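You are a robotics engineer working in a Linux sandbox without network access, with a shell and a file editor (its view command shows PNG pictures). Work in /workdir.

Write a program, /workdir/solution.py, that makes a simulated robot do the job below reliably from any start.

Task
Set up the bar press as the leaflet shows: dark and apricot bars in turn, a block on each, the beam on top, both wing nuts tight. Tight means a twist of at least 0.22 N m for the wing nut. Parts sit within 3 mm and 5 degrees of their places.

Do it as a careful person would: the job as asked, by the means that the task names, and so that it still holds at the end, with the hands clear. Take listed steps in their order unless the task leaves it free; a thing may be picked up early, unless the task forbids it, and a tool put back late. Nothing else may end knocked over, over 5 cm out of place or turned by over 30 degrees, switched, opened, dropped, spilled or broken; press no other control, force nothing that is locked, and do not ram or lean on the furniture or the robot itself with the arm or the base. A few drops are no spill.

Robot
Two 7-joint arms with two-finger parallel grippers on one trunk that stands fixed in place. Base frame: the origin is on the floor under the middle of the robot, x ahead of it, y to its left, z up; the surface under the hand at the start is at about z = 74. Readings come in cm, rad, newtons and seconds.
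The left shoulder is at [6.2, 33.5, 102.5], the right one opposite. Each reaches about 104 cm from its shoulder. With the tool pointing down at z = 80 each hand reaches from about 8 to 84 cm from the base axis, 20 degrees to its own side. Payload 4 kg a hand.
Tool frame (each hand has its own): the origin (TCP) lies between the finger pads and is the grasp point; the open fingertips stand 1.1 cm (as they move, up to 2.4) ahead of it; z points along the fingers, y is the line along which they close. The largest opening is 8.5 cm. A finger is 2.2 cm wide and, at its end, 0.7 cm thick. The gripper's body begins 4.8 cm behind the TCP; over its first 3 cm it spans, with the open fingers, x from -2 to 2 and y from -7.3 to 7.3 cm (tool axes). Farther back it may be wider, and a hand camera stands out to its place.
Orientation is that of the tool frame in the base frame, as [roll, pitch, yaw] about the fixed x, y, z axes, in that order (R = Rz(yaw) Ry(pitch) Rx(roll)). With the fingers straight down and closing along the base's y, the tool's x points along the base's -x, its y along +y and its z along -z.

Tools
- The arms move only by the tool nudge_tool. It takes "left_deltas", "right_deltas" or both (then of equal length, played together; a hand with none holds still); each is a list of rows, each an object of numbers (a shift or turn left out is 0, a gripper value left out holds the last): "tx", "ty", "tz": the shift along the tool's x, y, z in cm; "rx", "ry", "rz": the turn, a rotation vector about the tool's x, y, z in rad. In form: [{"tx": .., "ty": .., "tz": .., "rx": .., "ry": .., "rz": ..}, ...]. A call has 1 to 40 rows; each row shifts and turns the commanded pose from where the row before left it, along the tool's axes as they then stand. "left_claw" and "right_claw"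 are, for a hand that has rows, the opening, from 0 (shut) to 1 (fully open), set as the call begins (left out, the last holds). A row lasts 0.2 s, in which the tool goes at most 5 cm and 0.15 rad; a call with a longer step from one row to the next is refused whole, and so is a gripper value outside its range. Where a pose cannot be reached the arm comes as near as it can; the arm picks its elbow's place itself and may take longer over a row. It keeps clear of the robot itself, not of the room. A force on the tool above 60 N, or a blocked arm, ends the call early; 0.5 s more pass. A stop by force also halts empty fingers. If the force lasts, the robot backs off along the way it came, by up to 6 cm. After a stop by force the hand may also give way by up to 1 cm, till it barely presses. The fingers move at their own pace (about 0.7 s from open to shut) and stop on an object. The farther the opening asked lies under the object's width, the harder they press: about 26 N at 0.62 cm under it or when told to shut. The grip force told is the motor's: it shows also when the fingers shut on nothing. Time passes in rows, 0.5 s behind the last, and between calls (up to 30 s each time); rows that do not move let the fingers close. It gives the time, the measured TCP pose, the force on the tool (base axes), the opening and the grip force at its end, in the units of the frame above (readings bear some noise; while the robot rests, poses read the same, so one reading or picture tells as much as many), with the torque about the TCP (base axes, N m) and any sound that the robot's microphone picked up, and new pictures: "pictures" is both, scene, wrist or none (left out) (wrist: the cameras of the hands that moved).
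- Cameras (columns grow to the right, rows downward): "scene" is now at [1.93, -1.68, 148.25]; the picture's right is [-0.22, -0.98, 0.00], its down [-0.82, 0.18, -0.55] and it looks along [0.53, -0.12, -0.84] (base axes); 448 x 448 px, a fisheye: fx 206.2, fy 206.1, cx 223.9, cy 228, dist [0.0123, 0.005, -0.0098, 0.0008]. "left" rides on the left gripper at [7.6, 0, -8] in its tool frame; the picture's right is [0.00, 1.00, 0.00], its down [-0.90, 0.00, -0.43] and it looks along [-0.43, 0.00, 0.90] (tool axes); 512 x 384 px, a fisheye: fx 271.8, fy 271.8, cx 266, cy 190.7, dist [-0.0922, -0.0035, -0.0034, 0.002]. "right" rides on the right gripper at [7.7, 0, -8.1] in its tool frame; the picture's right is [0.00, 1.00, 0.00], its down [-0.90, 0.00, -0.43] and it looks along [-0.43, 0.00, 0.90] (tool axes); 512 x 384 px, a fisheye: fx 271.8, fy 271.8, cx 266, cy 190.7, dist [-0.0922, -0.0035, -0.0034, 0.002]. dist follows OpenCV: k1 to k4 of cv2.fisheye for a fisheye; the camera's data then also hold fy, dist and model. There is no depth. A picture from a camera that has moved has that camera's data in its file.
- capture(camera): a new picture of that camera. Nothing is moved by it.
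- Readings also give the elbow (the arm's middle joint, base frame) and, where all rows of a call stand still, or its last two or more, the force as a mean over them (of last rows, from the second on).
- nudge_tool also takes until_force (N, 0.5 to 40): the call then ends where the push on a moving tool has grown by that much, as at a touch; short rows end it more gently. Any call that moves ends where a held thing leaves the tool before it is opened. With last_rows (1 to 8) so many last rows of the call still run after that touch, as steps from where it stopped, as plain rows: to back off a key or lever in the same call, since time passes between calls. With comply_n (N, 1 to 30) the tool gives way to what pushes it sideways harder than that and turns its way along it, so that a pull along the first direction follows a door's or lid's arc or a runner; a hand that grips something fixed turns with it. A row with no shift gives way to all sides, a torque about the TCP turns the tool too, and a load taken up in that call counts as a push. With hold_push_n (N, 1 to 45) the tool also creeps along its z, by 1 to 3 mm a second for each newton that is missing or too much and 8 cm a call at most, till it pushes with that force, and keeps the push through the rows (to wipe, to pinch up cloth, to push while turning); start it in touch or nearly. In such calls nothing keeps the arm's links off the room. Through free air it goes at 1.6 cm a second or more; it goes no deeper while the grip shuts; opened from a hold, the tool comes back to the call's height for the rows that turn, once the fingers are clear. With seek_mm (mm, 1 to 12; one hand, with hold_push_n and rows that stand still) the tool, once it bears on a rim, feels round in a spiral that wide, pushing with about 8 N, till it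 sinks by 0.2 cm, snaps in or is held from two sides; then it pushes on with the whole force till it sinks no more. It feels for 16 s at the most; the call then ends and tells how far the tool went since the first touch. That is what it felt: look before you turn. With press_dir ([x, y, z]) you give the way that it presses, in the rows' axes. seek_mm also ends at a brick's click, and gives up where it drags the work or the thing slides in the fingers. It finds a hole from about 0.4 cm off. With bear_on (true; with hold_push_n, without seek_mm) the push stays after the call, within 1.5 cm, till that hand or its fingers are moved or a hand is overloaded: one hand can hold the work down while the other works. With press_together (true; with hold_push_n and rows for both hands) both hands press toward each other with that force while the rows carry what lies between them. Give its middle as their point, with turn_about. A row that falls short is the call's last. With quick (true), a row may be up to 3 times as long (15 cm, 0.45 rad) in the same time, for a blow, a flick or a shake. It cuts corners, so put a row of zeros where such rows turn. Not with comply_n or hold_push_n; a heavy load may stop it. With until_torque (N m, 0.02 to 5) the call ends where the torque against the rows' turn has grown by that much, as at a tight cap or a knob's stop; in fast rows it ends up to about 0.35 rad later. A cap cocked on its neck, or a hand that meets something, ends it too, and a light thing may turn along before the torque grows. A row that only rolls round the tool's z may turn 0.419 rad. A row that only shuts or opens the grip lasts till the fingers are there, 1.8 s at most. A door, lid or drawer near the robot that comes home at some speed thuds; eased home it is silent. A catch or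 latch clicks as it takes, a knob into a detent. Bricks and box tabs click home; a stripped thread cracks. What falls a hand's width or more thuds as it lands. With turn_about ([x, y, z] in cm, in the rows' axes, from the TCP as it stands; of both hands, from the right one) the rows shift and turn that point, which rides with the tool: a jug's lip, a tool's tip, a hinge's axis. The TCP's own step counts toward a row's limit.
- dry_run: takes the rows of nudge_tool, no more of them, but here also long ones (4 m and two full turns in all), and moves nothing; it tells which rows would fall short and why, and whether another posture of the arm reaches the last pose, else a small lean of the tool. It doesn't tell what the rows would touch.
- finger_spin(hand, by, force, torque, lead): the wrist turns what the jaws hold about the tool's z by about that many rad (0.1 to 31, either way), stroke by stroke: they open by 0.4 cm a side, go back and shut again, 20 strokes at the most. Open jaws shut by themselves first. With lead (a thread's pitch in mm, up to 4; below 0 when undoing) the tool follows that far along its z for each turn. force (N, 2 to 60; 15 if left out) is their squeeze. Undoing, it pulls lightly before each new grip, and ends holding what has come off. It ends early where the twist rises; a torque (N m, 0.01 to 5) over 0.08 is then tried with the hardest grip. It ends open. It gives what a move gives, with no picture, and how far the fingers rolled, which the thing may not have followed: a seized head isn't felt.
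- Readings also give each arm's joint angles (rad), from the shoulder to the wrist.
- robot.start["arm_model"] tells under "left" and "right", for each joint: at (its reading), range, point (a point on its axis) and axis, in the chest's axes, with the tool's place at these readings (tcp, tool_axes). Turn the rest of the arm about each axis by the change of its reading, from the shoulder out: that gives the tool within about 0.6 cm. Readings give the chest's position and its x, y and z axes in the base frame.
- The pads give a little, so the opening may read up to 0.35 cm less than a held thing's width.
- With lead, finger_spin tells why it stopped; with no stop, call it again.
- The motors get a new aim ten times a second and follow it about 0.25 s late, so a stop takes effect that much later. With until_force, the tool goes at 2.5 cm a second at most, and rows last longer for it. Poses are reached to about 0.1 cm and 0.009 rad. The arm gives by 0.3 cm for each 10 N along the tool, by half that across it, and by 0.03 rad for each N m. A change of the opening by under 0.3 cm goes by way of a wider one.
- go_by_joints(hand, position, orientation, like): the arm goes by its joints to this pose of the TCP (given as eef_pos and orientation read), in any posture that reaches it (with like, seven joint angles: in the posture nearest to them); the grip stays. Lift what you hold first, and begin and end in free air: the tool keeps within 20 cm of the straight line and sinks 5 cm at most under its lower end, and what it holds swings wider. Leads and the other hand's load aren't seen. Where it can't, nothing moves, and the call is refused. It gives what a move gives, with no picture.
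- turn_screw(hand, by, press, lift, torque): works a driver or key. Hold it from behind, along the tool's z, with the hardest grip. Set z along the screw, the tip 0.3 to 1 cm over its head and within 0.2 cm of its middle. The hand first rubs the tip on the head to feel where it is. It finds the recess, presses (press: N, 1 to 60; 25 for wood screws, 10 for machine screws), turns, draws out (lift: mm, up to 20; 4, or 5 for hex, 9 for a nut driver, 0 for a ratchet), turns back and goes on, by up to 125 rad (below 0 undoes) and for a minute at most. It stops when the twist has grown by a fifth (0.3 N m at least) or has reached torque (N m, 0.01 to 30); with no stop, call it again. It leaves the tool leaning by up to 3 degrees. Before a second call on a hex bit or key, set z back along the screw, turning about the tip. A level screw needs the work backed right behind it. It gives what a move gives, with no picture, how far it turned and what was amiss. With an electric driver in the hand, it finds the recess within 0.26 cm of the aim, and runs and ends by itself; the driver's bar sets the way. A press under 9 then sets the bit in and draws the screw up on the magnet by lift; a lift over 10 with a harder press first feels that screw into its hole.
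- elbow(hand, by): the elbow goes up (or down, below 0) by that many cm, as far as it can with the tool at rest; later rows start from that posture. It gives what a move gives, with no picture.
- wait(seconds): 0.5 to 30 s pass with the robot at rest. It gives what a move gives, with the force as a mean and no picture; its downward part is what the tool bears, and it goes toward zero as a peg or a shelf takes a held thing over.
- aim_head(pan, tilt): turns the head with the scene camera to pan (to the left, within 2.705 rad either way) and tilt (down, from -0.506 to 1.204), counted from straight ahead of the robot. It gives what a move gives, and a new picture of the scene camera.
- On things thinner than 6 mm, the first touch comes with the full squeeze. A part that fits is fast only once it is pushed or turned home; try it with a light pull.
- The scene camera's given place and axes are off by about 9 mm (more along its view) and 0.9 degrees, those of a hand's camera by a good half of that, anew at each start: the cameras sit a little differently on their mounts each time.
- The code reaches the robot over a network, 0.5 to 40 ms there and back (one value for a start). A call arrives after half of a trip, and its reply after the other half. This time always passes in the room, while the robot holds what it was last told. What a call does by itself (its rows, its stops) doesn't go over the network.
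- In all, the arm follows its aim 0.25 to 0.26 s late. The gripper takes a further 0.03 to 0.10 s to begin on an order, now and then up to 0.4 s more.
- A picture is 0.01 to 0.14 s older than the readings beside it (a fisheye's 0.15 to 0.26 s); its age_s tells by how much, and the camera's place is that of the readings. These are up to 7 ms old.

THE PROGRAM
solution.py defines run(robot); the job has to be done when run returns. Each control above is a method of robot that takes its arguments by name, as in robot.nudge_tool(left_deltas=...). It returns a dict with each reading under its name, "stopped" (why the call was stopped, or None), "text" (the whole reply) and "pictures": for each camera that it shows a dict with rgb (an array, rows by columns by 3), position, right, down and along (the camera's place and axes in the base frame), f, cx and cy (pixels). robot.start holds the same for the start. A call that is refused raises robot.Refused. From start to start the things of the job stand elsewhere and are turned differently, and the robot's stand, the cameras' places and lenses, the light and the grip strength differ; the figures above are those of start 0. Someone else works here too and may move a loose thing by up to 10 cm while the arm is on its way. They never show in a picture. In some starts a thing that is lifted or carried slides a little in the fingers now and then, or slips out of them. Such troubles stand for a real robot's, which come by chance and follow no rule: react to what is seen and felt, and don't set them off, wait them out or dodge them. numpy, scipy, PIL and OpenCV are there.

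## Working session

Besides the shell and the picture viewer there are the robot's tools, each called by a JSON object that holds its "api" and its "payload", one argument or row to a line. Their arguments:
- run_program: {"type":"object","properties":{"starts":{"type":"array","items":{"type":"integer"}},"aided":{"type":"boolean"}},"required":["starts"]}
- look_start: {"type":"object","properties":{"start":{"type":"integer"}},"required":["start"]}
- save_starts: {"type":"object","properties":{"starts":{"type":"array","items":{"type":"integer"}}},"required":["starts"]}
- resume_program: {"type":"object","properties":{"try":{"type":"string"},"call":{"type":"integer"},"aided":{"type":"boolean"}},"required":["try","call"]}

Start 0 reads:
clock: 0.0
left_eef_pos: [45.09, 8.92, 105.09]
left_orientation: [-3.142, 0.0, -3.141]
left_wrist_force: [0.0, -0.5, -1.0]
left_ft_torque: [-0.01, -0.01, -0.02]
left_grip_width: 8.51
left_gripper_force: 0.1
left_joint angles: [0.311, 0.393, -0.361, 1.379, 0.138, 1.395, 2.47]
left_elbow: [20.87, 28.62, 141.62]
right_eef_pos: [44.63, -31.01, 104.83]
right_orientation: [3.141, 0.0, 3.141]
right_wrist_force: [0.1, -0.2, 0.2]
right_ft_torque: [-0.02, 0.0, -0.02]
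right_grip_width: 8.53
right_gripper_force: 0.1
right_joint angles: [-0.848, 0.651, -1.562, 1.602, 0.651, 1.539, 2.407]
right_elbow: [21.51, -52.35, 136.11]
chest position: [0.01, -0.02, 102.5]
chest axes: [[1.0, 0.0004, 0.0], [-0.0004, 1.0, 0.0], [0.0, 0.0, 1.0]]
head pan, tilt: [-0.22, 0.991]
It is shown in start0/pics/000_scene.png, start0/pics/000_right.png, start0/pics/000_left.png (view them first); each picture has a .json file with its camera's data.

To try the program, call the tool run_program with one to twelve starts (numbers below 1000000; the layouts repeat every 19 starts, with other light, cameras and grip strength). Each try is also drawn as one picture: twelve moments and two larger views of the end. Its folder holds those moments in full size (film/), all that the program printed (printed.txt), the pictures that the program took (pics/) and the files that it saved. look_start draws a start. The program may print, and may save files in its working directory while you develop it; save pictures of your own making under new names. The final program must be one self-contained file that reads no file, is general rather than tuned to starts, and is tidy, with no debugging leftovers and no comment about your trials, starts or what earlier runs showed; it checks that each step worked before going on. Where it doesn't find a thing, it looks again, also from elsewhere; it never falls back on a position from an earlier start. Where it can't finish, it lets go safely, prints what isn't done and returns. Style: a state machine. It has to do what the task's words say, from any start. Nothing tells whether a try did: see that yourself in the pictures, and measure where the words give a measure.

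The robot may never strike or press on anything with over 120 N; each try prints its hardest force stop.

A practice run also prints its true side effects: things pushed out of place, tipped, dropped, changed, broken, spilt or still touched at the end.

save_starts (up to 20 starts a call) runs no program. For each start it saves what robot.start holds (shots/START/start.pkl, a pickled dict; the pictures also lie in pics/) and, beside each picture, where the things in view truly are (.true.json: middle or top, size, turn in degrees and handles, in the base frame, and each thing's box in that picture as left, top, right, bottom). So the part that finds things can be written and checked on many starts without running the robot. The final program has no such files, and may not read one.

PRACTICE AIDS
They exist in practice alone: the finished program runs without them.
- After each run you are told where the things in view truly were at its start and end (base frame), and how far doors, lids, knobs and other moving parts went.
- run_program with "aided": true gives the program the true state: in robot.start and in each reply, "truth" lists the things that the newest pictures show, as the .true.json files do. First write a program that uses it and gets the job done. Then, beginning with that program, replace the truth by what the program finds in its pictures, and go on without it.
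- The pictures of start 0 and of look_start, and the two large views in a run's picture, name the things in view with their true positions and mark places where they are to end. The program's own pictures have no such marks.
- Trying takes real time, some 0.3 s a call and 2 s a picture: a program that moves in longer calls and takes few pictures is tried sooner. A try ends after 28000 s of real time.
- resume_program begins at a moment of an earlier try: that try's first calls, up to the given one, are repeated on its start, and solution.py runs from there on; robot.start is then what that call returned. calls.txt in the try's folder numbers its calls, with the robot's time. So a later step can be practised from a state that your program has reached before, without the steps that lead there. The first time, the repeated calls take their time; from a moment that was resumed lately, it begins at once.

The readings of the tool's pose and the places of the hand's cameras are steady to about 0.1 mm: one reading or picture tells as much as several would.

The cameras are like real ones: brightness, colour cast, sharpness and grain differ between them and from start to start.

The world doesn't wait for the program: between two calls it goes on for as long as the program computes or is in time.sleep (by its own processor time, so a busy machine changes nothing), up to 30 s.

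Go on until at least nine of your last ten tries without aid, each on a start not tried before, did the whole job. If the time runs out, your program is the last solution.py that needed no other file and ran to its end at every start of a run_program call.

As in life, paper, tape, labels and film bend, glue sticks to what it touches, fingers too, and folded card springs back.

```bash
cd /workdir; ls -laR . | head -50; cat start0/pics/*.json
```

```text
.:
total 16
drwxr-xr-x  4 agent agent 4096 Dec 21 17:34 .
drwxr-xr-x 22 root  root  4096 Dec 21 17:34 ..
drwxr-xr-x  2 agent agent 4096 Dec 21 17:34 pics
drwxr-xr-x  3 agent agent 4096 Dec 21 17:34 start0

./pics:
total 8
drwxr-xr-x 2 agent agent 4096 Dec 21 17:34 .
drwxr-xr-x 4 agent agent 4096 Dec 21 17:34 ..

./start0:
total 12
drwxr-xr-x 3 agent agent 4096 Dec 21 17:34 .
drwxr-xr-x 4 agent agent 4096 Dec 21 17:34 ..
drwxr-xr-x 2 agent agent 4096 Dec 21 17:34 pics

./start0/pics:
total 832
drwxr-xr-x 2 agent agent   4096 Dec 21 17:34 .
drwxr-xr-x 3 agent agent   4096 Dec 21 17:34 ..
-rw-r--r-- 1 agent agent    271 Jan  1  1970 000_left.json
-rw-r--r-- 1 agent agent 277133 Jan  1  1970 000_left.png
-rw-r--r-- 1 agent agent    272 Jan  1  1970 000_right.json
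-rw-r--r-- 1 agent agent 276020 Jan  1  1970 000_right.png
-rw-r--r-- 1 agent agent    269 Jan  1  1970 000_scene.json
-rw-r--r-- 1 agent agent 272427 Jan  1  1970 000_scene.png
{"position": [37.53, 8.82, 113.06], "right": [-0.0003, 1.0, -0.0021], "down": [0.9025, 0.0012, 0.4307], "along": [0.4307, -0.0018, -0.9025], "f": 271.8, "cx": 266.0, "cy": 190.7, "fy": 271.8, "dist": [-0.0922, -0.0035, -0.0034, 0.002], "model": "fisheye", "age_s": 0.223}{"position": [36.91, -31.08, 112.97], "right": [0.0003, 1.0, -0.0019], "down": [0.9023, 0.0006, 0.4311], "along": [0.4311, -0.0019, -0.9023], "f": 271.8, "cx": 266.0, "cy": 190.7, "fy": 271.8, "dist": [-0.0922, -0.0035, -0.0034, 0.002], "model": "fisheye", "age_s": 0.189}{"position": [1.93, -1.68, 148.25], "right": [-0.2175, -0.9761, 0.0], "down": [-0.8169, 0.182, -0.5473], "along": [0.5342, -0.119, -0.8369], "f": 206.2, "cx": 223.9, "cy": 228.0, "fy": 206.1, "dist": [0.0123, 0.005, -0.0098, 0.0008], "model": "fisheye", "age_s": 0.169}
```

View /workdir/start0/pics/000_scene.png

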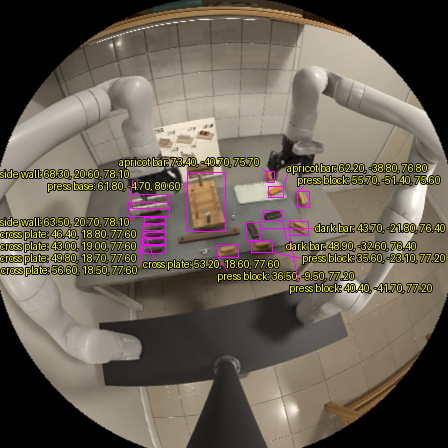

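View /workdir/start0/pics/000_right.png

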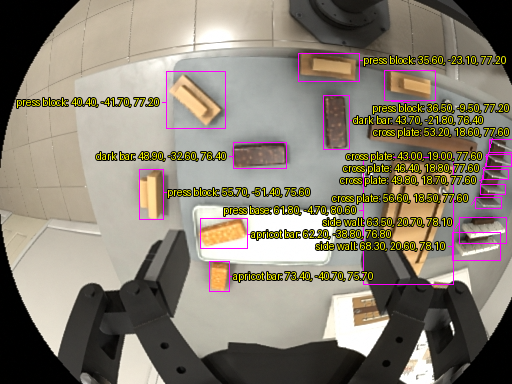

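View /workdir/start0/pics/000_left.png

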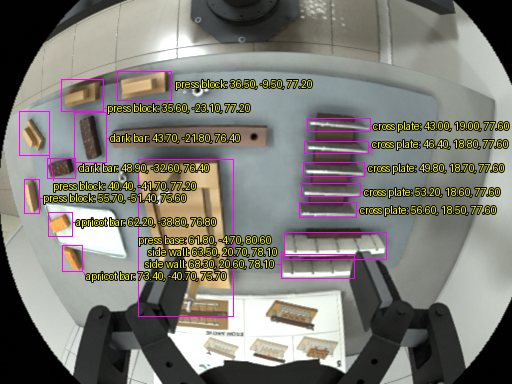

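{"api": "save_starts", "payload": {
  "starts": [0,1,2,3,4,5,6,7,8,9,10,11,12,13,14,15,16,17,18]
}}

```text
shots/0: start.pkl, pics/000_scene.true.json, pics/000_right.true.json, pics/000_left.true.json
shots/1: start.pkl, pics/000_scene.true.json, pics/000_right.true.json, pics/000_left.true.json
shots/2: start.pkl, pics/000_scene.true.json, pics/000_right.true.json, pics/000_left.true.json
shots/3: start.pkl, pics/000_scene.true.json, pics/000_right.true.json, pics/000_left.true.json
shots/4: start.pkl, pics/000_scene.true.json, pics/000_right.true.json, pics/000_left.true.json
shots/5: start.pkl, pics/000_scene.true.json, pics/000_right.true.json, pics/000_left.true.json
shots/6: start.pkl, pics/000_scene.true.json, pics/000_right.true.json, pics/000_left.true.json
shots/7: start.pkl, pics/000_scene.true.json, pics/000_right.true.json, pics/000_left.true.json
shots/8: start.pkl, pics/000_scene.true.json, pics/000_right.true.json, pics/000_left.true.json
shots/9: start.pkl, pics/000_scene.true.json, pics/000_right.true.json, pics/000_left.true.json
shots/10: start.pkl, pics/000_scene.true.json, pics/000_right.true.json, pics/000_left.true.json
shots/11: start.pkl, pics/000_scene.true.json, pics/000_right.true.json, pics/000_left.true.json
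shots/12: start.pkl, pics/000_scene.true.json, pics/000_right.true.json, pics/000_left.true.json
shots/13: start.pkl, pics/000_scene.true.json, pics/000_right.true.json, pics/000_left.true.json
shots/14: start.pkl, pics/000_scene.true.json, pics/000_right.true.json, pics/000_left.true.json
shots/15: start.pkl, pics/000_scene.true.json, pics/000_right.true.json, pics/000_left.true.json
shots/16: start.pkl, pics/000_scene.true.json, pics/000_right.true.json, pics/000_left.true.json
shots/17: start.pkl, pics/000_scene.true.json, pics/000_right.true.json, pics/000_left.true.json
shots/18: start.pkl, pics/000_scene.true.json, pics/000_right.true.json, pics/000_left.true.json
```

{"api": "look_start", "payload": {
  "start": 1
}}

```text
clock: 0.0
left_eef_pos: [43.57, 14.65, 109.56]
left_orientation: [-3.142, 0.0, 3.142]
left_wrist_force: [0.4, 0.1, -0.4]
left_ft_torque: [-0.01, 0.01, -0.01]
left_grip_width: 8.5
left_gripper_force: 0.0
left_joint angles: [0.168, 0.279, -0.389, 1.395, 0.105, 1.489, 2.588]
left_elbow: [17.19, 31.7, 143.17]
right_eef_pos: [47.82, -33.38, 102.62]
right_orientation: [3.141, 0.002, -3.14]
right_wrist_force: [-0.1, 0.6, 0.0]
right_ft_torque: [-0.02, -0.04, 0.0]
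right_grip_width: 8.48
right_gripper_force: 0.0
right_joint angles: [0.822, 0.487, 1.278, 1.616, -0.473, 1.393, -2.632]
right_elbow: [20.56, -18.98, 139.36]
chest position: [-0.0, 0.01, 102.48]
chest axes: [[1.0, 0.0004, 0.0], [-0.0004, 1.0, 0.0], [0.0, 0.0, 1.0]]
head pan, tilt: [0.19, 0.925]
pictures: runs/002_start1/pics/000_scene.png, runs/002_start1/pics/000_right.png, runs/002_start1/pics/000_left.png
```

```bash
cd /workdir; ls shots/0 shots/0/pics; cat shots/0/pics/000_scene.true.json | python3 -c "
import json,sys
d=json.load(sys.stdin)
print(type(d))
for x in (d if isinstance(d,list) else d.items()): print(x)
"; python3 -c "
import pickle
d=pickle.load(open('shots/0/start.pkl','rb'))
for k,v in d.items():
    if k!='pictures': print(k, v)
"; nproc; free -g; python3 -c "import cv2,scipy,numpy; print(cv2.__version__, scipy.__version__, numpy.__version__)"; pip list 2>/dev/null
```

```text
shots/0:
pics
start.pkl

shots/0/pics:
000_left.json
000_left.png
000_left.true.json
000_right.json
000_right.png
000_right.true.json
000_scene.json
000_scene.png
000_scene.true.json
<class 'dict'>
('time_s', 0.0)
('things', [{'name': 'press base', 'centre': [61.8, -4.7, 80.6], 'size': [25.6, 13.2, 10.5], 'yaw': -180.0, 'tilt': 1, 'foot_top_z': [75.2, 86.0], 'box': [187, 172, 225, 231]}, {'name': 'side wall', 'centre': [63.5, 20.7, 78.1], 'size': [17.6, 1.0, 4.4], 'yaw': -92.0, 'tilt': 0, 'foot_top_z': [75.9, 80.3], 'box': [129, 202, 169, 216]}, {'name': 'side wall', 'centre': [68.3, 20.6, 78.1], 'size': [17.6, 1.0, 4.4], 'yaw': -92.0, 'tilt': 0, 'foot_top_z': [75.9, 80.3], 'box': [131, 194, 169, 208]}, {'name': 'cross plate', 'centre': [43.0, 19.0, 77.6], 'size': [8.7, 0.3, 3.6], 'yaw': -92.0, 'tilt': 0, 'foot_top_z': [75.8, 79.4], 'box': [142, 244, 165, 253]}, {'name': 'cross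 plate', 'centre': [46.4, 18.8, 77.6], 'size': [8.7, 0.3, 3.6], 'yaw': -92.0, 'tilt': 0, 'foot_top_z': [75.8, 79.4], 'box': [143, 237, 165, 245]}, {'name': 'cross plate', 'centre': [49.8, 18.7, 77.6], 'size': [8.7, 0.3, 3.6], 'yaw': -92.0, 'tilt': 0, 'foot_top_z': [75.8, 79.4], 'box': [143, 230, 165, 238]}, {'name': 'cross plate', 'centre': [53.2, 18.6, 77.6], 'size': [8.7, 0.3, 3.6], 'yaw': -92.0, 'tilt': 0, 'foot_top_z': [75.8, 79.4], 'box': [143, 223, 165, 232]}, {'name': 'cross plate', 'centre': [56.6, 18.5, 77.6], 'size': [8.7, 0.3, 3.6], 'yaw': -92.0, 'tilt': 0, 'foot_top_z': [75.8, 79.4], 'box': [144, 217, 165, 224]}, {'name': 'dark bar', 'centre': [48.9, -32.6, 76.4], 'size': [3.0, 7.6, 2.0], 'yaw': -176.0, 'tilt': 0, 'foot_top_z': [75.4, 77.4], 'box': [263, 210, 282, 220]}, {'name': 'press block', 'centre': [55.7, -51.4, 75.6], 'size': [3.1, 7.8, 3.6], 'yaw': 81.0, 'tilt': 90, 'foot_top_z': [74.0, 77.1], 'box': [297, 191, 309, 207]}, {'name': 'apricot bar', 'centre': [62.2, -38.8, 76.8], 'size': [3.0, 7.6, 2.0], 'yaw': 17.0, 'tilt': 0, 'foot_top_z': [75.8, 77.8], 'box': [268, 186, 283, 197]}, {'name': 'press block', 'centre': [36.5, -9.5, 77.2], 'size': [3.1, 7.8, 3.6], 'yaw': -180.0, 'tilt': 0, 'foot_top_z': [75.4, 79.0], 'box': [217, 245, 238, 257]}, {'name': 'dark bar', 'centre': [43.7, -21.8, 76.4], 'size': [3.0, 7.6, 2.0], 'yaw': 96.0, 'tilt': 0, 'foot_top_z': [75.4, 77.4], 'box': [246, 222, 260, 240]}, {'name': 'press block', 'centre': [35.6, -23.1, 77.2], 'size': [3.1, 7.8, 3.6], 'yaw': 178.0, 'tilt': 0, 'foot_top_z': [75.4, 79.0], 'box': [251, 241, 272, 252]}, {'name': 'apricot bar', 'centre': [73.4, -40.7, 75.7], 'size': [3.0, 7.6, 2.0], 'yaw': 80.0, 'tilt': 12, 'foot_top_z': [74.0, 77.5], 'box': [266, 171, 274, 182]}, {'name': 'press block', 'centre':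 [40.4, -41.7, 77.2], 'size': [3.1, 7.8, 3.6], 'yaw': 134.0, 'tilt': 0, 'foot_top_z': [75.4, 79.0], 'box': [289, 221, 308, 235]}])
stopped None
text clock: 0.0
left_eef_pos: [45.09, 8.92, 105.09]
left_orientation: [-3.142, 0.0, -3.141]
left_wrist_force: [0.0, -0.5, -1.0]
left_ft_torque: [-0.01, -0.01, -0.02]
left_grip_width: 8.51
left_gripper_force: 0.1
left_joint angles: [0.311, 0.393, -0.361, 1.379, 0.138, 1.395, 2.47]
left_elbow: [20.87, 28.62, 141.62]
right_eef_pos: [44.63, -31.01, 104.83]
right_orientation: [3.141, 0.0, 3.141]
right_wrist_force: [0.1, -0.2, 0.2]
right_ft_torque: [-0.02, 0.0, -0.02]
right_grip_width: 8.53
right_gripper_force: 0.1
right_joint angles: [-0.848, 0.651, -1.562, 1.602, 0.651, 1.539, 2.407]
right_elbow: [21.51, -52.35, 136.11]
chest position: [0.01, -0.02, 102.5]
chest axes: [[1.0, 0.0004, 0.0], [-0.0004, 1.0, 0.0], [0.0, 0.0, 1.0]]
head pan, tilt: [-0.22, 0.991]
clock 0.0
left_eef_pos [45.09, 8.92, 105.09]
left_orientation [-3.142, 0.0, -3.141]
left_wrist_force [0.0, -0.5, -1.0]
left_ft_torque [-0.01, -0.01, -0.02]
left_grip_width 8.51
left_gripper_force 0.1
left_joint angles [0.311, 0.393, -0.361, 1.379, 0.138, 1.395, 2.47]
left_elbow [20.87, 28.62, 141.62]
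right_eef_pos [44.63, -31.01, 104.83]
right_orientation [3.141, 0.0, 3.141]
right_wrist_force [0.1, -0.2, 0.2]
right_ft_torque [-0.02, 0.0, -0.02]
right_grip_width 8.53
right_gripper_force 0.1
right_joint angles [-0.848, 0.651, -1.562, 1.602, 0.651, 1.539, 2.407]
right_elbow [21.51, -52.35, 136.11]
chest position [0.01, -0.02, 102.5]
chest axes [[1.0, 0.0004, 0.0], [-0.0004, 1.0, 0.0], [0.0, 0.0, 1.0]]
head pan, tilt [-0.22, 0.991]
arm_model {'left': {'at': [0.31119, 0.39183, -0.36163, 1.37864, 0.13771, 1.39522, 2.46947], 'range': [[-3.05433, 3.05433], [-2.19911, 2.19911], [-3.05433, 3.05433], [0.03491, 2.53073], [-3.05433, 3.05433], [-2.04204, 2.04204], [-3.05433, 3.05433]], 'point': [[6.0, 33.0, -12.84], [6.16, 33.51, 0.0], [14.01, 31.66, 19.44], [21.28, 28.69, 38.97], [36.96, 15.42, 35.43], [45.12, 8.91, 33.58], [45.11, 8.89, 16.84]], 'axis': [[0.0, 0.0, -1.0], [0.3062, 0.952, 0.0], [0.3636, -0.117, 0.9242], [0.5977, 0.7902, -0.1352], [0.7708, -0.6128, -0.1742], [0.6224, 0.7827, 0.0001], [0.0004, -0.0002, -1.0]], 'slides': [False, False, False, False, False, False, False], 'tcp': [45.12, 8.89, 2.63], 'tool_axes': [[-1.0, -0.0005, -0.0004], [-0.0005, 1.0, -0.0002], [0.0004, -0.0002, -1.0]]}, 'right': {'at': [-0.8484, 0.65066, -1.56207, 1.60256, 0.65118, 1.53955, 2.40698], 'range': [[-3.05433, 3.05433], [-2.19911, 2.19911], [-3.05433, 3.05433], [0.03491, 2.53073], [-3.05433, 3.05433], [-2.04204, 2.04204], [-3.05433, 3.05433]], 'point': [[6.0, -33.0, -12.84], [5.6, -33.36, 0.0], [13.54, -43.34, 16.74], [21.64, -52.51, 33.86], [36.77, -38.16, 33.61], [44.61, -31.05, 33.29], [44.61, -31.04, 16.55]], 'axis': [[0.0, 0.0, 1.0], [0.7502, 0.6612, 0.0], [-0.4005, 0.4544, -0.7957], [-0.5195, 0.6027, 0.6057], [-0.7417, -0.67, 0.0305], [-0.6703, 0.7421, -0.0002], [-0.0007, -0.0003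, 1.0]], 'slides': [False, False, False, False, False, False, False], 'tcp': [44.62, -31.03, 2.34], 'tool_axes': [[-1.0, 0.0, -0.0007], [0.0, 1.0, 0.0003], [0.0007, 0.0003, -1.0]]}}
2
               total        used        free      shared  buff/cache   available
Mem:               3           0           3           0           0           3
Swap:              0           0           0
4.12.0 1.16.1 2.3.5
```

View /workdir/runs/002_start1/pics/000_scene.png

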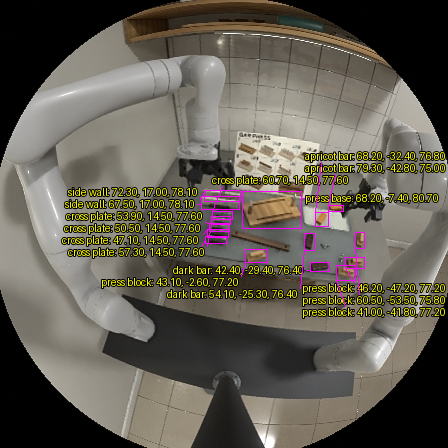

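```bash
cd /workdir; mkdir -p v; cat > tools.py <<'E'
import json,pickle,numpy as np
from PIL import Image
def up(path,out,box=None,s=3):
    im=Image.open(path).convert('RGB')
    if box: im=im.crop(box)
    im=im.resize((int(im.width*s),int(im.height*s)),Image.BICUBIC); im.save(out)
def sheet(paths,out,cols=2,s=1,box=None):
    ims=[Image.open(p).convert('RGB') for p in paths]
    if box: ims=[i.crop(box) for i in ims]
    ims=[i.resize((int(i.width*s),int(i.height*s)),Image.BICUBIC) for i in ims]
    w=max(i.width for i in ims);h=max(i.height for i in ims)
    rows=(len(ims)+cols-1)//cols
    S=Image.new('RGB',(w*cols,h*rows))
    for k,i in enumerate(ims): S.paste(i,((k%cols)*w,(k//cols)*h))
    S.save(out)
E
python3 -c "
from tools import *
sheet(['shots/%d/pics/000_%s.png'%(s,c) for s in (0,1) for c in ('left','right')],'v/a.png',2,1.6)
sheet(['shots/%d/pics/000_scene.png'%(s) for s in range(12)],'v/b.png',4,1.5,(90,100,390,320))
"
python3 - <<'E'
import json
for s in range(19):
    seen={}
    for c in ('scene','left','right'):
        d=json.load(open(f'/workdir/shots/{s}/pics/000_{c}.true.json'))
        for t in d['things']:
            seen[(t['name'],tuple(t['centre']))]=t
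    print('---',s, len(seen))
    for k,t in sorted(seen.items()):
        if t['name']=='cross plate' and s>0: continue
        print('  ',t['name'],t['centre'],t['yaw'],t['tilt'],t['foot_top_z'], t['size'] if s==0 or t['name']=='press base' else '',{k:v for k,v in t.items() if k not in('name','centre','yaw','tilt','foot_top_z','size','box')} or '')
E
```

```text
--- 0 16
   apricot bar [62.2, -38.8, 76.8] 17.0 0 [75.8, 77.8] [3.0, 7.6, 2.0] 
   apricot bar [73.4, -40.7, 75.7] 80.0 12 [74.0, 77.5] [3.0, 7.6, 2.0] 
   cross plate [43.0, 19.0, 77.6] -92.0 0 [75.8, 79.4] [8.7, 0.3, 3.6] 
   cross plate [46.4, 18.8, 77.6] -92.0 0 [75.8, 79.4] [8.7, 0.3, 3.6] 
   cross plate [49.8, 18.7, 77.6] -92.0 0 [75.8, 79.4] [8.7, 0.3, 3.6] 
   cross plate [53.2, 18.6, 77.6] -92.0 0 [75.8, 79.4] [8.7, 0.3, 3.6] 
   cross plate [56.6, 18.5, 77.6] -92.0 0 [75.8, 79.4] [8.7, 0.3, 3.6] 
   dark bar [43.7, -21.8, 76.4] 96.0 0 [75.4, 77.4] [3.0, 7.6, 2.0] 
   dark bar [48.9, -32.6, 76.4] -176.0 0 [75.4, 77.4] [3.0, 7.6, 2.0] 
   press base [61.8, -4.7, 80.6] -180.0 1 [75.2, 86.0] [25.6, 13.2, 10.5] 
   press block [35.6, -23.1, 77.2] 178.0 0 [75.4, 79.0] [3.1, 7.8, 3.6] 
   press block [36.5, -9.5, 77.2] -180.0 0 [75.4, 79.0] [3.1, 7.8, 3.6] 
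   press block [40.4, -41.7, 77.2] 134.0 0 [75.4, 79.0] [3.1, 7.8, 3.6] 
   press block [55.7, -51.4, 75.6] 81.0 90 [74.0, 77.1] [3.1, 7.8, 3.6] 
   side wall [63.5, 20.7, 78.1] -92.0 0 [75.9, 80.3] [17.6, 1.0, 4.4] 
   side wall [68.3, 20.6, 78.1] -92.0 0 [75.9, 80.3] [17.6, 1.0, 4.4] 
--- 1 16
   apricot bar [68.2, -32.4, 76.8] 58.0 0 [75.8, 77.8]  
   apricot bar [79.3, -42.8, 75.0] 16.0 0 [74.0, 76.0]  
   dark bar [42.4, -29.4, 76.4] -167.0 0 [75.4, 77.4]  
   dark bar [54.1, -25.3, 76.4] 78.0 0 [75.4, 77.4]  
   press base [68.2, -7.4, 80.7] 114.0 0 [75.4, 85.9] [25.6, 13.2, 10.5] 
   press block [41.0, -41.8, 77.2] 173.0 0 [75.4, 79.0]  
   press block [43.1, -2.6, 77.2] 26.0 0 [75.4, 79.0]  
   press block [46.2, -47.2, 77.2] -174.0 0 [75.4, 79.0]  
   press block [60.5, -53.5, 75.8] 72.0 0 [74.0, 77.6]  
   side wall [67.5, 17.0, 78.1] -90.0 0 [75.9, 80.3]  
   side wall [72.3, 17.0, 78.1] -90.0 0 [75.9, 80.3]  
--- 2 16
   apricot bar [51.5, -33.2, 75.9] -161.0 14 [73.9, 77.8]  
   apricot bar [63.3, -19.3, 76.8] -90.0 0 [75.8, 77.8]  
   dark bar [73.0, 8.2, 75.0] 10.0 0 [74.0, 76.0]  
   dark bar [75.1, -16.5, 75.0] -82.0 0 [74.0, 76.0]  
   press base [56.8, 11.0, 80.7] -90.0 0 [75.4, 85.9] [25.6, 13.2, 10.5] 
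   press block [35.4, -16.5, 77.2] 171.0 0 [75.4, 79.0]  
   press block [40.3, -27.4, 77.2] -54.0 0 [75.4, 79.0]  
   press block [40.7, -4.3, 77.2] 70.0 0 [75.4, 79.0]  
   press block [50.8, -7.5, 77.2] -90.0 0 [75.4, 79.0]  
   side wall [61.4, 36.0, 78.1] -90.0 0 [75.9, 80.3]  
   side wall [66.2, 36.0, 78.1] -90.0 0 [75.9, 80.3]  
--- 3 16
   apricot bar [50.7, -39.5, 75.0] -56.0 0 [74.0, 76.0]  
   apricot bar [69.1, -28.2, 75.5] 36.0 90 [74.0, 77.0]  
   dark bar [41.3, -39.1, 75.7] -131.0 13 [73.9, 77.5]  
   dark bar [57.1, -22.5, 76.8] 145.0 0 [75.8, 77.8]  
   press base [51.8, 6.0, 80.7] -90.0 0 [75.4, 85.9] [25.6, 13.2, 10.5] 
   press block [30.5, -24.0, 77.2] -165.0 0 [75.4, 79.0]  
   press block [37.5, -13.0, 77.2] 155.0 0 [75.4, 79.0]  
   press block [39.5, -30.4, 77.2] 116.0 0 [75.4, 79.0]  
   press block [45.9, -13.7, 77.2] 15.0 0 [75.4, 79.0]  
   side wall [56.4, 31.0, 78.1] -90.0 0 [75.9, 80.3]  
   side wall [61.2, 31.0, 78.1] -90.0 0 [75.9, 80.3]  
--- 4 16
   apricot bar [62.5, -26.6, 76.8] -49.0 0 [75.8, 77.8]  
   apricot bar [64.7, -48.4, 75.0] -100.0 0 [74.0, 76.0]  
   dark bar [63.3, -34.8, 76.8] 88.0 0 [75.8, 77.8]  
   dark bar [69.9, -16.3, 76.4] 116.0 0 [75.4, 77.4]  
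   press base [60.0, 3.2, 80.7] 2.0 0 [75.4, 85.9] [25.6, 13.2, 10.5] 
   press block [42.0, -41.2, 77.2] 160.0 0 [75.4, 79.0]  
   press block [50.5, -27.6, 77.2] -170.0 0 [75.4, 79.0]  
   press block [50.8, -34.5, 77.2] -90.0 0 [75.4, 79.0]  
   press block [52.7, -49.0, 75.8] 104.0 0 [74.0, 77.6]  
   side wall [61.4, 21.0, 78.1] -90.0 0 [75.9, 80.3]  
   side wall [66.2, 21.0, 78.1] -90.0 0 [75.9, 80.3]  
--- 5 16
   apricot bar [48.4, -25.5, 76.8] 38.0 0 [75.8, 77.8]  
   apricot bar [49.2, -17.7, 76.8] -95.0 0 [75.8, 77.8]  
   dark bar [45.8, -42.3, 75.6] -92.0 35 [73.9, 77.2]  
   dark bar [58.6, -11.8, 75.0] -5.0 0 [74.0, 76.0]  
   press base [39.8, 3.3, 80.7] -91.0 0 [75.4, 85.9] [25.6, 13.2, 10.5] 
   press block [29.7, -32.3, 77.2] 85.0 0 [75.4, 79.0]  
   press block [31.5, -43.1, 76.6] -141.0 13 [74.0, 79.3]  
   press block [35.5, -22.0, 77.2] 81.0 0 [75.4, 79.0]  
   press block [36.0, -17.0, 77.2] -92.0 0 [75.4, 79.0]  
   side wall [47.8, 26.2, 78.1] -92.0 0 [75.9, 80.3]  
   side wall [52.6, 26.1, 78.1] -92.0 0 [75.9, 80.3]  
--- 6 16
   apricot bar [58.2, -6.0, 76.4] 79.0 0 [75.4, 77.4]  
   apricot bar [64.1, -31.9, 75.0] 64.0 0 [74.0, 76.0]  
   dark bar [30.3, -31.3, 76.4] 105.0 0 [75.4, 77.4]  
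   dark bar [54.2, -26.0, 76.8] 143.0 0 [75.8, 77.8]  
   press base [46.1, 2.6, 80.7] -91.0 0 [75.4, 85.9] [25.6, 13.2, 10.5] 
   press block [31.5, -42.6, 75.8] -89.0 0 [74.0, 77.6]  
   press block [38.1, -16.4, 77.2] 127.0 0 [75.4, 79.0]  
   press block [41.2, -25.7, 77.2] 43.0 0 [75.4, 79.0]  
   press block [49.0, -45.0, 75.8] 54.0 0 [74.0, 77.6]  
   side wall [51.1, 27.5, 78.1] -91.0 0 [75.9, 80.3]  
   side wall [55.9, 27.5, 78.1] -91.0 0 [75.9, 80.3]  
--- 7 16
   apricot bar [45.1, -33.4, 75.0] -92.0 0 [74.0, 76.0]  
   apricot bar [74.7, -17.8, 75.0] -172.0 0 [74.0, 76.0]  
   dark bar [37.1, -16.1, 76.4] -2.0 0 [75.4, 77.4]  
   dark bar [68.9, -32.6, 75.0] 95.0 0 [74.0, 76.0]  
   press base [59.4, 5.8, 80.7] 178.0 0 [75.4, 85.9] [25.6, 13.2, 10.5] 
   press block [38.3, -25.4, 77.2] -144.0 0 [75.4, 79.0]  
   press block [47.8, -25.2, 77.2] 128.0 0 [75.4, 79.0]  
   press block [48.7, -11.7, 77.2] 141.0 0 [75.4, 79.0]  
   press block [49.6, 18.2, 77.2] -46.0 0 [75.4, 79.0]  
   side wall [60.4, 37.0, 78.1] -89.0 0 [75.9, 80.3]  
   side wall [65.2, 37.1, 78.1] -89.0 0 [75.9, 80.3]  
--- 8 16
   apricot bar [52.5, -39.6, 75.5] 93.0 90 [74.0, 77.0]  
   apricot bar [54.4, 4.6, 76.4] 48.0 0 [75.4, 77.4]  
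   dark bar [48.3, -18.7, 76.8] -90.0 0 [75.8, 77.8]  
   dark bar [58.5, -21.4, 75.0] -160.0 0 [74.0, 76.0]  
   press base [41.8, 6.0, 80.7] -90.0 0 [75.4, 85.9] [25.6, 13.2, 10.5] 
   press block [23.6, -12.5, 77.2] -5.0 0 [75.4, 79.0]  
   press block [26.8, -28.7, 77.2] -46.0 0 [75.4, 79.0]  
   press block [35.2, -10.1, 77.2] -85.0 0 [75.4, 79.0]  
   press block [37.7, -29.9, 77.2] 147.0 0 [75.4, 79.0]  
   side wall [46.4, 31.0, 78.1] -90.0 0 [75.9, 80.3]  
   side wall [51.2, 31.0, 78.1] -90.0 0 [75.9, 80.3]  
--- 9 16
   apricot bar [63.3, -34.9, 76.8] -90.0 0 [75.8, 77.8]  
   apricot bar [73.7, -41.1, 75.0] -56.0 0 [74.0, 76.0]  
   dark bar [56.9, -43.8, 75.7] -51.0 14 [73.9, 77.5]  
   dark bar [64.3, -27.5, 76.8] -17.0 0 [75.8, 77.8]  
   press base [56.8, 1.0, 80.7] -90.0 0 [75.4, 85.9] [25.6, 13.2, 10.5] 
   press block [47.9, -27.1, 77.2] 52.0 0 [75.4, 79.0]  
   press block [48.3, -44.6, 76.5] 170.0 11 [74.0, 79.1]  
   press block [72.8, -25.8, 75.8] -3.0 0 [74.0, 77.6]  
   press block [76.3, -8.2, 75.4] 179.0 111 [73.3, 77.5]  
   side wall [61.4, 26.0, 78.1] -90.0 0 [75.9, 80.3]  
   side wall [66.2, 26.0, 78.1] -90.0 0 [75.9, 80.3]  
--- 10 16
   apricot bar [51.8, -39.1, 75.8] 33.0 13 [73.9, 77.7]  
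   apricot bar [54.0, -24.6, 76.8] -89.0 0 [75.8, 77.8]  
   dark bar [61.3, 10.8, 76.1] -83.0 18 [73.9, 78.3]  
   dark bar [64.1, -16.1, 75.5] -151.0 90 [74.0, 77.0]  
   press base [46.8, 5.5, 80.7] -89.0 0 [75.4, 85.9] [25.6, 13.2, 10.5] 
   press block [29.6, -26.9, 77.2] 84.0 0 [75.4, 79.0]  
   press block [37.7, -12.6, 77.2] 93.0 0 [75.4, 79.0]  
   press block [41.7, -31.1, 77.2] -89.0 0 [75.4, 79.0]  
   press block [42.6, -21.8, 77.2] -125.0 0 [75.4, 79.0]  
   side wall [50.9, 30.6, 78.1] -89.0 0 [75.9, 80.3]  
   side wall [55.7, 30.7, 78.1] -89.0 0 [75.9, 80.3]  
--- 11 16
   apricot bar [55.9, -45.2, 75.0] 2.0 0 [74.0, 76.0]  
   apricot bar [80.3, -23.8, 75.0] 68.0 0 [74.0, 76.0]  
   dark bar [45.7, -21.9, 76.4] -68.0 0 [75.4, 77.4]  
   dark bar [75.0, -6.8, 76.4] -156.0 0 [75.4, 77.4]  
   press base [63.1, 0.2, 80.7] 89.0 0 [75.4, 85.9] [25.6, 13.2, 10.5] 
   press block [42.2, -11.7, 77.2] -32.0 0 [75.4, 79.0]  
   press block [42.4, -30.8, 77.2] 92.0 0 [75.4, 79.0]  
   press block [49.2, -44.2, 75.8] -96.0 0 [74.0, 77.6]  
   press block [63.5, -43.6, 76.6] 39.0 12 [74.0, 79.2]  
   side wall [66.5, 26.6, 78.1] -89.0 0 [75.9, 80.3]  
   side wall [71.3, 26.6, 78.1] -89.0 0 [75.9, 80.3]  
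--- 12 16
   apricot bar [50.4, -7.7, 76.4] 4.0 0 [75.4, 77.4]  
   apricot bar [52.2, -21.4, 76.8] 141.0 0 [75.8, 77.8]  
   dark bar [49.7, -42.9, 75.0] 88.0 0 [74.0, 76.0]  
   dark bar [59.3, -10.6, 76.4] -92.0 0 [75.4, 77.4]  
   press base [51.3, 6.4, 80.6] 6.0 1 [75.2, 86.0] [25.6, 13.2, 10.5] 
   press block [29.0, -29.8, 77.2] -159.0 0 [75.4, 79.0]  
   press block [41.4, -44.9, 75.8] 91.0 0 [74.0, 77.6]  
   press block [41.4, -17.5, 77.2] -116.0 0 [75.4, 79.0]  
   press block [63.8, -29.1, 75.8] 172.0 0 [74.0, 77.6]  
   side wall [51.4, 26.0, 78.1] -90.0 0 [75.9, 80.3]  
   side wall [56.2, 26.0, 78.1] -90.0 0 [75.9, 80.3]  
--- 13 16
   apricot bar [62.7, -26.1, 76.8] -113.0 0 [75.8, 77.8]  
   apricot bar [67.3, -43.2, 75.9] -160.0 14 [73.9, 77.8]  
   dark bar [50.9, -33.5, 76.4] -113.0 0 [75.4, 77.4]  
   dark bar [74.8, -28.6, 75.0] 68.0 0 [74.0, 76.0]  
   press base [56.8, 1.0, 80.7] -90.0 0 [75.4, 85.9] [25.6, 13.2, 10.5] 
   press block [40.2, -32.7, 77.2] 77.0 0 [75.4, 79.0]  
   press block [40.6, -17.4, 77.2] 163.0 0 [75.4, 79.0]  
   press block [51.8, -23.4, 77.2] -141.0 0 [75.4, 79.0]  
   press block [54.1, -43.7, 75.8] -99.0 0 [74.0, 77.6]  
   side wall [61.4, 26.0, 78.1] -90.0 0 [75.9, 80.3]  
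   side wall [66.2, 26.0, 78.1] -90.0 0 [75.9, 80.3]  
--- 14 16
   apricot bar [54.2, -53.2, 75.0] 95.0 0 [74.0, 76.0]  
   apricot bar [58.3, -39.3, 76.8] -90.0 0 [75.8, 77.8]  
   dark bar [47.1, -37.9, 76.4] 12.0 0 [75.4, 77.4]  
   dark bar [63.0, -4.9, 76.4] -9.0 0 [75.4, 77.4]  
   press base [51.8, -9.0, 80.7] -90.0 0 [75.4, 85.9] [25.6, 13.2, 10.5] 
   press block [31.7, -27.7, 77.2] -44.0 0 [75.4, 79.0]  
   press block [37.6, -42.6, 77.2] -166.0 0 [75.4, 79.0]  
   press block [42.5, -57.0, 75.4] -94.0 111 [73.3, 77.5]  
   press block [69.7, -37.7, 75.8] -129.0 0 [74.0, 77.6]  
   side wall [56.4, 16.0, 78.1] -90.0 0 [75.9, 80.3]  
   side wall [61.2, 16.0, 78.1] -90.0 0 [75.9, 80.3]  
--- 15 16
   apricot bar [58.1, -15.1, 76.4] 27.0 0 [75.4, 77.4]  
   apricot bar [63.7, -33.7, 75.7] 75.0 11 [74.0, 77.5]  
   dark bar [42.8, -44.1, 76.4] 140.0 0 [75.4, 77.4]  
   dark bar [56.9, -1.7, 76.4] 176.0 0 [75.4, 77.4]  
   press base [46.8, -4.0, 80.7] -90.0 0 [75.4, 85.9] [25.6, 13.2, 10.5] 
   press block [26.0, -13.3, 77.2] 11.0 0 [75.4, 79.0]  
   press block [27.9, -41.2, 77.2] -144.0 0 [75.4, 79.0]  
   press block [40.8, -34.5, 77.2] -90.0 0 [75.4, 79.0]  
   press block [42.9, -23.6, 77.2] 15.0 0 [75.4, 79.0]  
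   side wall [51.4, 21.0, 78.1] -90.0 0 [75.9, 80.3]  
   side wall [56.2, 21.0, 78.1] -90.0 0 [75.9, 80.3]  
--- 16 16
   apricot bar [34.0, -39.7, 75.0] 85.0 0 [74.0, 76.0]  
   apricot bar [58.3, 2.3, 76.4] 177.0 0 [75.4, 77.4]  
   dark bar [59.9, 12.2, 76.4] 131.0 0 [75.4, 77.4]  
   dark bar [64.3, -24.3, 75.0] 33.0 0 [74.0, 76.0]  
   press base [46.8, 6.0, 80.7] -90.0 0 [75.4, 85.9] [25.6, 13.2, 10.5] 
   press block [26.5, -13.3, 77.2] -15.0 0 [75.4, 79.0]  
   press block [40.8, -24.5, 77.2] -90.0 0 [75.4, 79.0]  
   press block [40.8, -18.5, 77.2] -90.0 0 [75.4, 79.0]  
   press block [40.8, -12.5, 77.2] -90.0 0 [75.4, 79.0]  
   side wall [51.4, 31.0, 78.1] -90.0 0 [75.9, 80.3]  
   side wall [56.2, 31.0, 78.1] -90.0 0 [75.9, 80.3]  
--- 17 16
   apricot bar [29.8, -17.1, 76.4] -158.0 0 [75.4, 77.4]  
   apricot bar [51.6, -26.6, 76.8] -16.0 0 [75.8, 77.8]  
   dark bar [38.4, -42.1, 75.8] -63.0 17 [73.9, 77.6]  
   dark bar [64.3, -27.6, 75.0] 149.0 0 [74.0, 76.0]  
   press base [46.8, 2.1, 80.7] -89.0 0 [75.4, 85.9] [25.6, 13.2, 10.5] 
   press block [37.7, -31.3, 77.2] -95.0 0 [75.4, 79.0]  
   press block [42.0, -16.4, 77.2] 156.0 0 [75.4, 79.0]  
   press block [47.5, -44.3, 75.8] 19.0 0 [74.0, 77.6]  
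   press block [59.8, -8.0, 77.2] -98.0 0 [75.4, 79.0]  
   side wall [51.2, 27.1, 78.1] -89.0 0 [75.9, 80.3]  
   side wall [56.0, 27.2, 78.1] -89.0 0 [75.9, 80.3]  
--- 18 16
   apricot bar [40.5, -41.9, 76.4] -119.0 0 [75.4, 77.4]  
   apricot bar [70.2, -15.2, 76.4] -158.0 0 [75.4, 77.4]  
   dark bar [51.2, -48.0, 75.8] -123.0 17 [73.9, 77.7]  
   dark bar [66.1, -29.1, 76.8] -18.0 0 [75.8, 77.8]  
   press base [56.8, -4.0, 80.7] -90.0 0 [75.4, 85.9] [25.6, 13.2, 10.5] 
   press block [37.3, -6.3, 77.2] 166.0 0 [75.4, 79.0]  
   press block [44.1, -31.7, 77.2] -26.0 0 [75.4, 79.0]  
   press block [68.7, -48.4, 75.8] 98.0 0 [74.0, 77.6]  
   press block [74.5, -31.8, 75.8] -74.0 0 [74.0, 77.6]  
   side wall [61.4, 21.0, 78.1] -90.0 0 [75.9, 80.3]  
   side wall [66.2, 21.0, 78.1] -90.0 0 [75.9, 80.3]  
```

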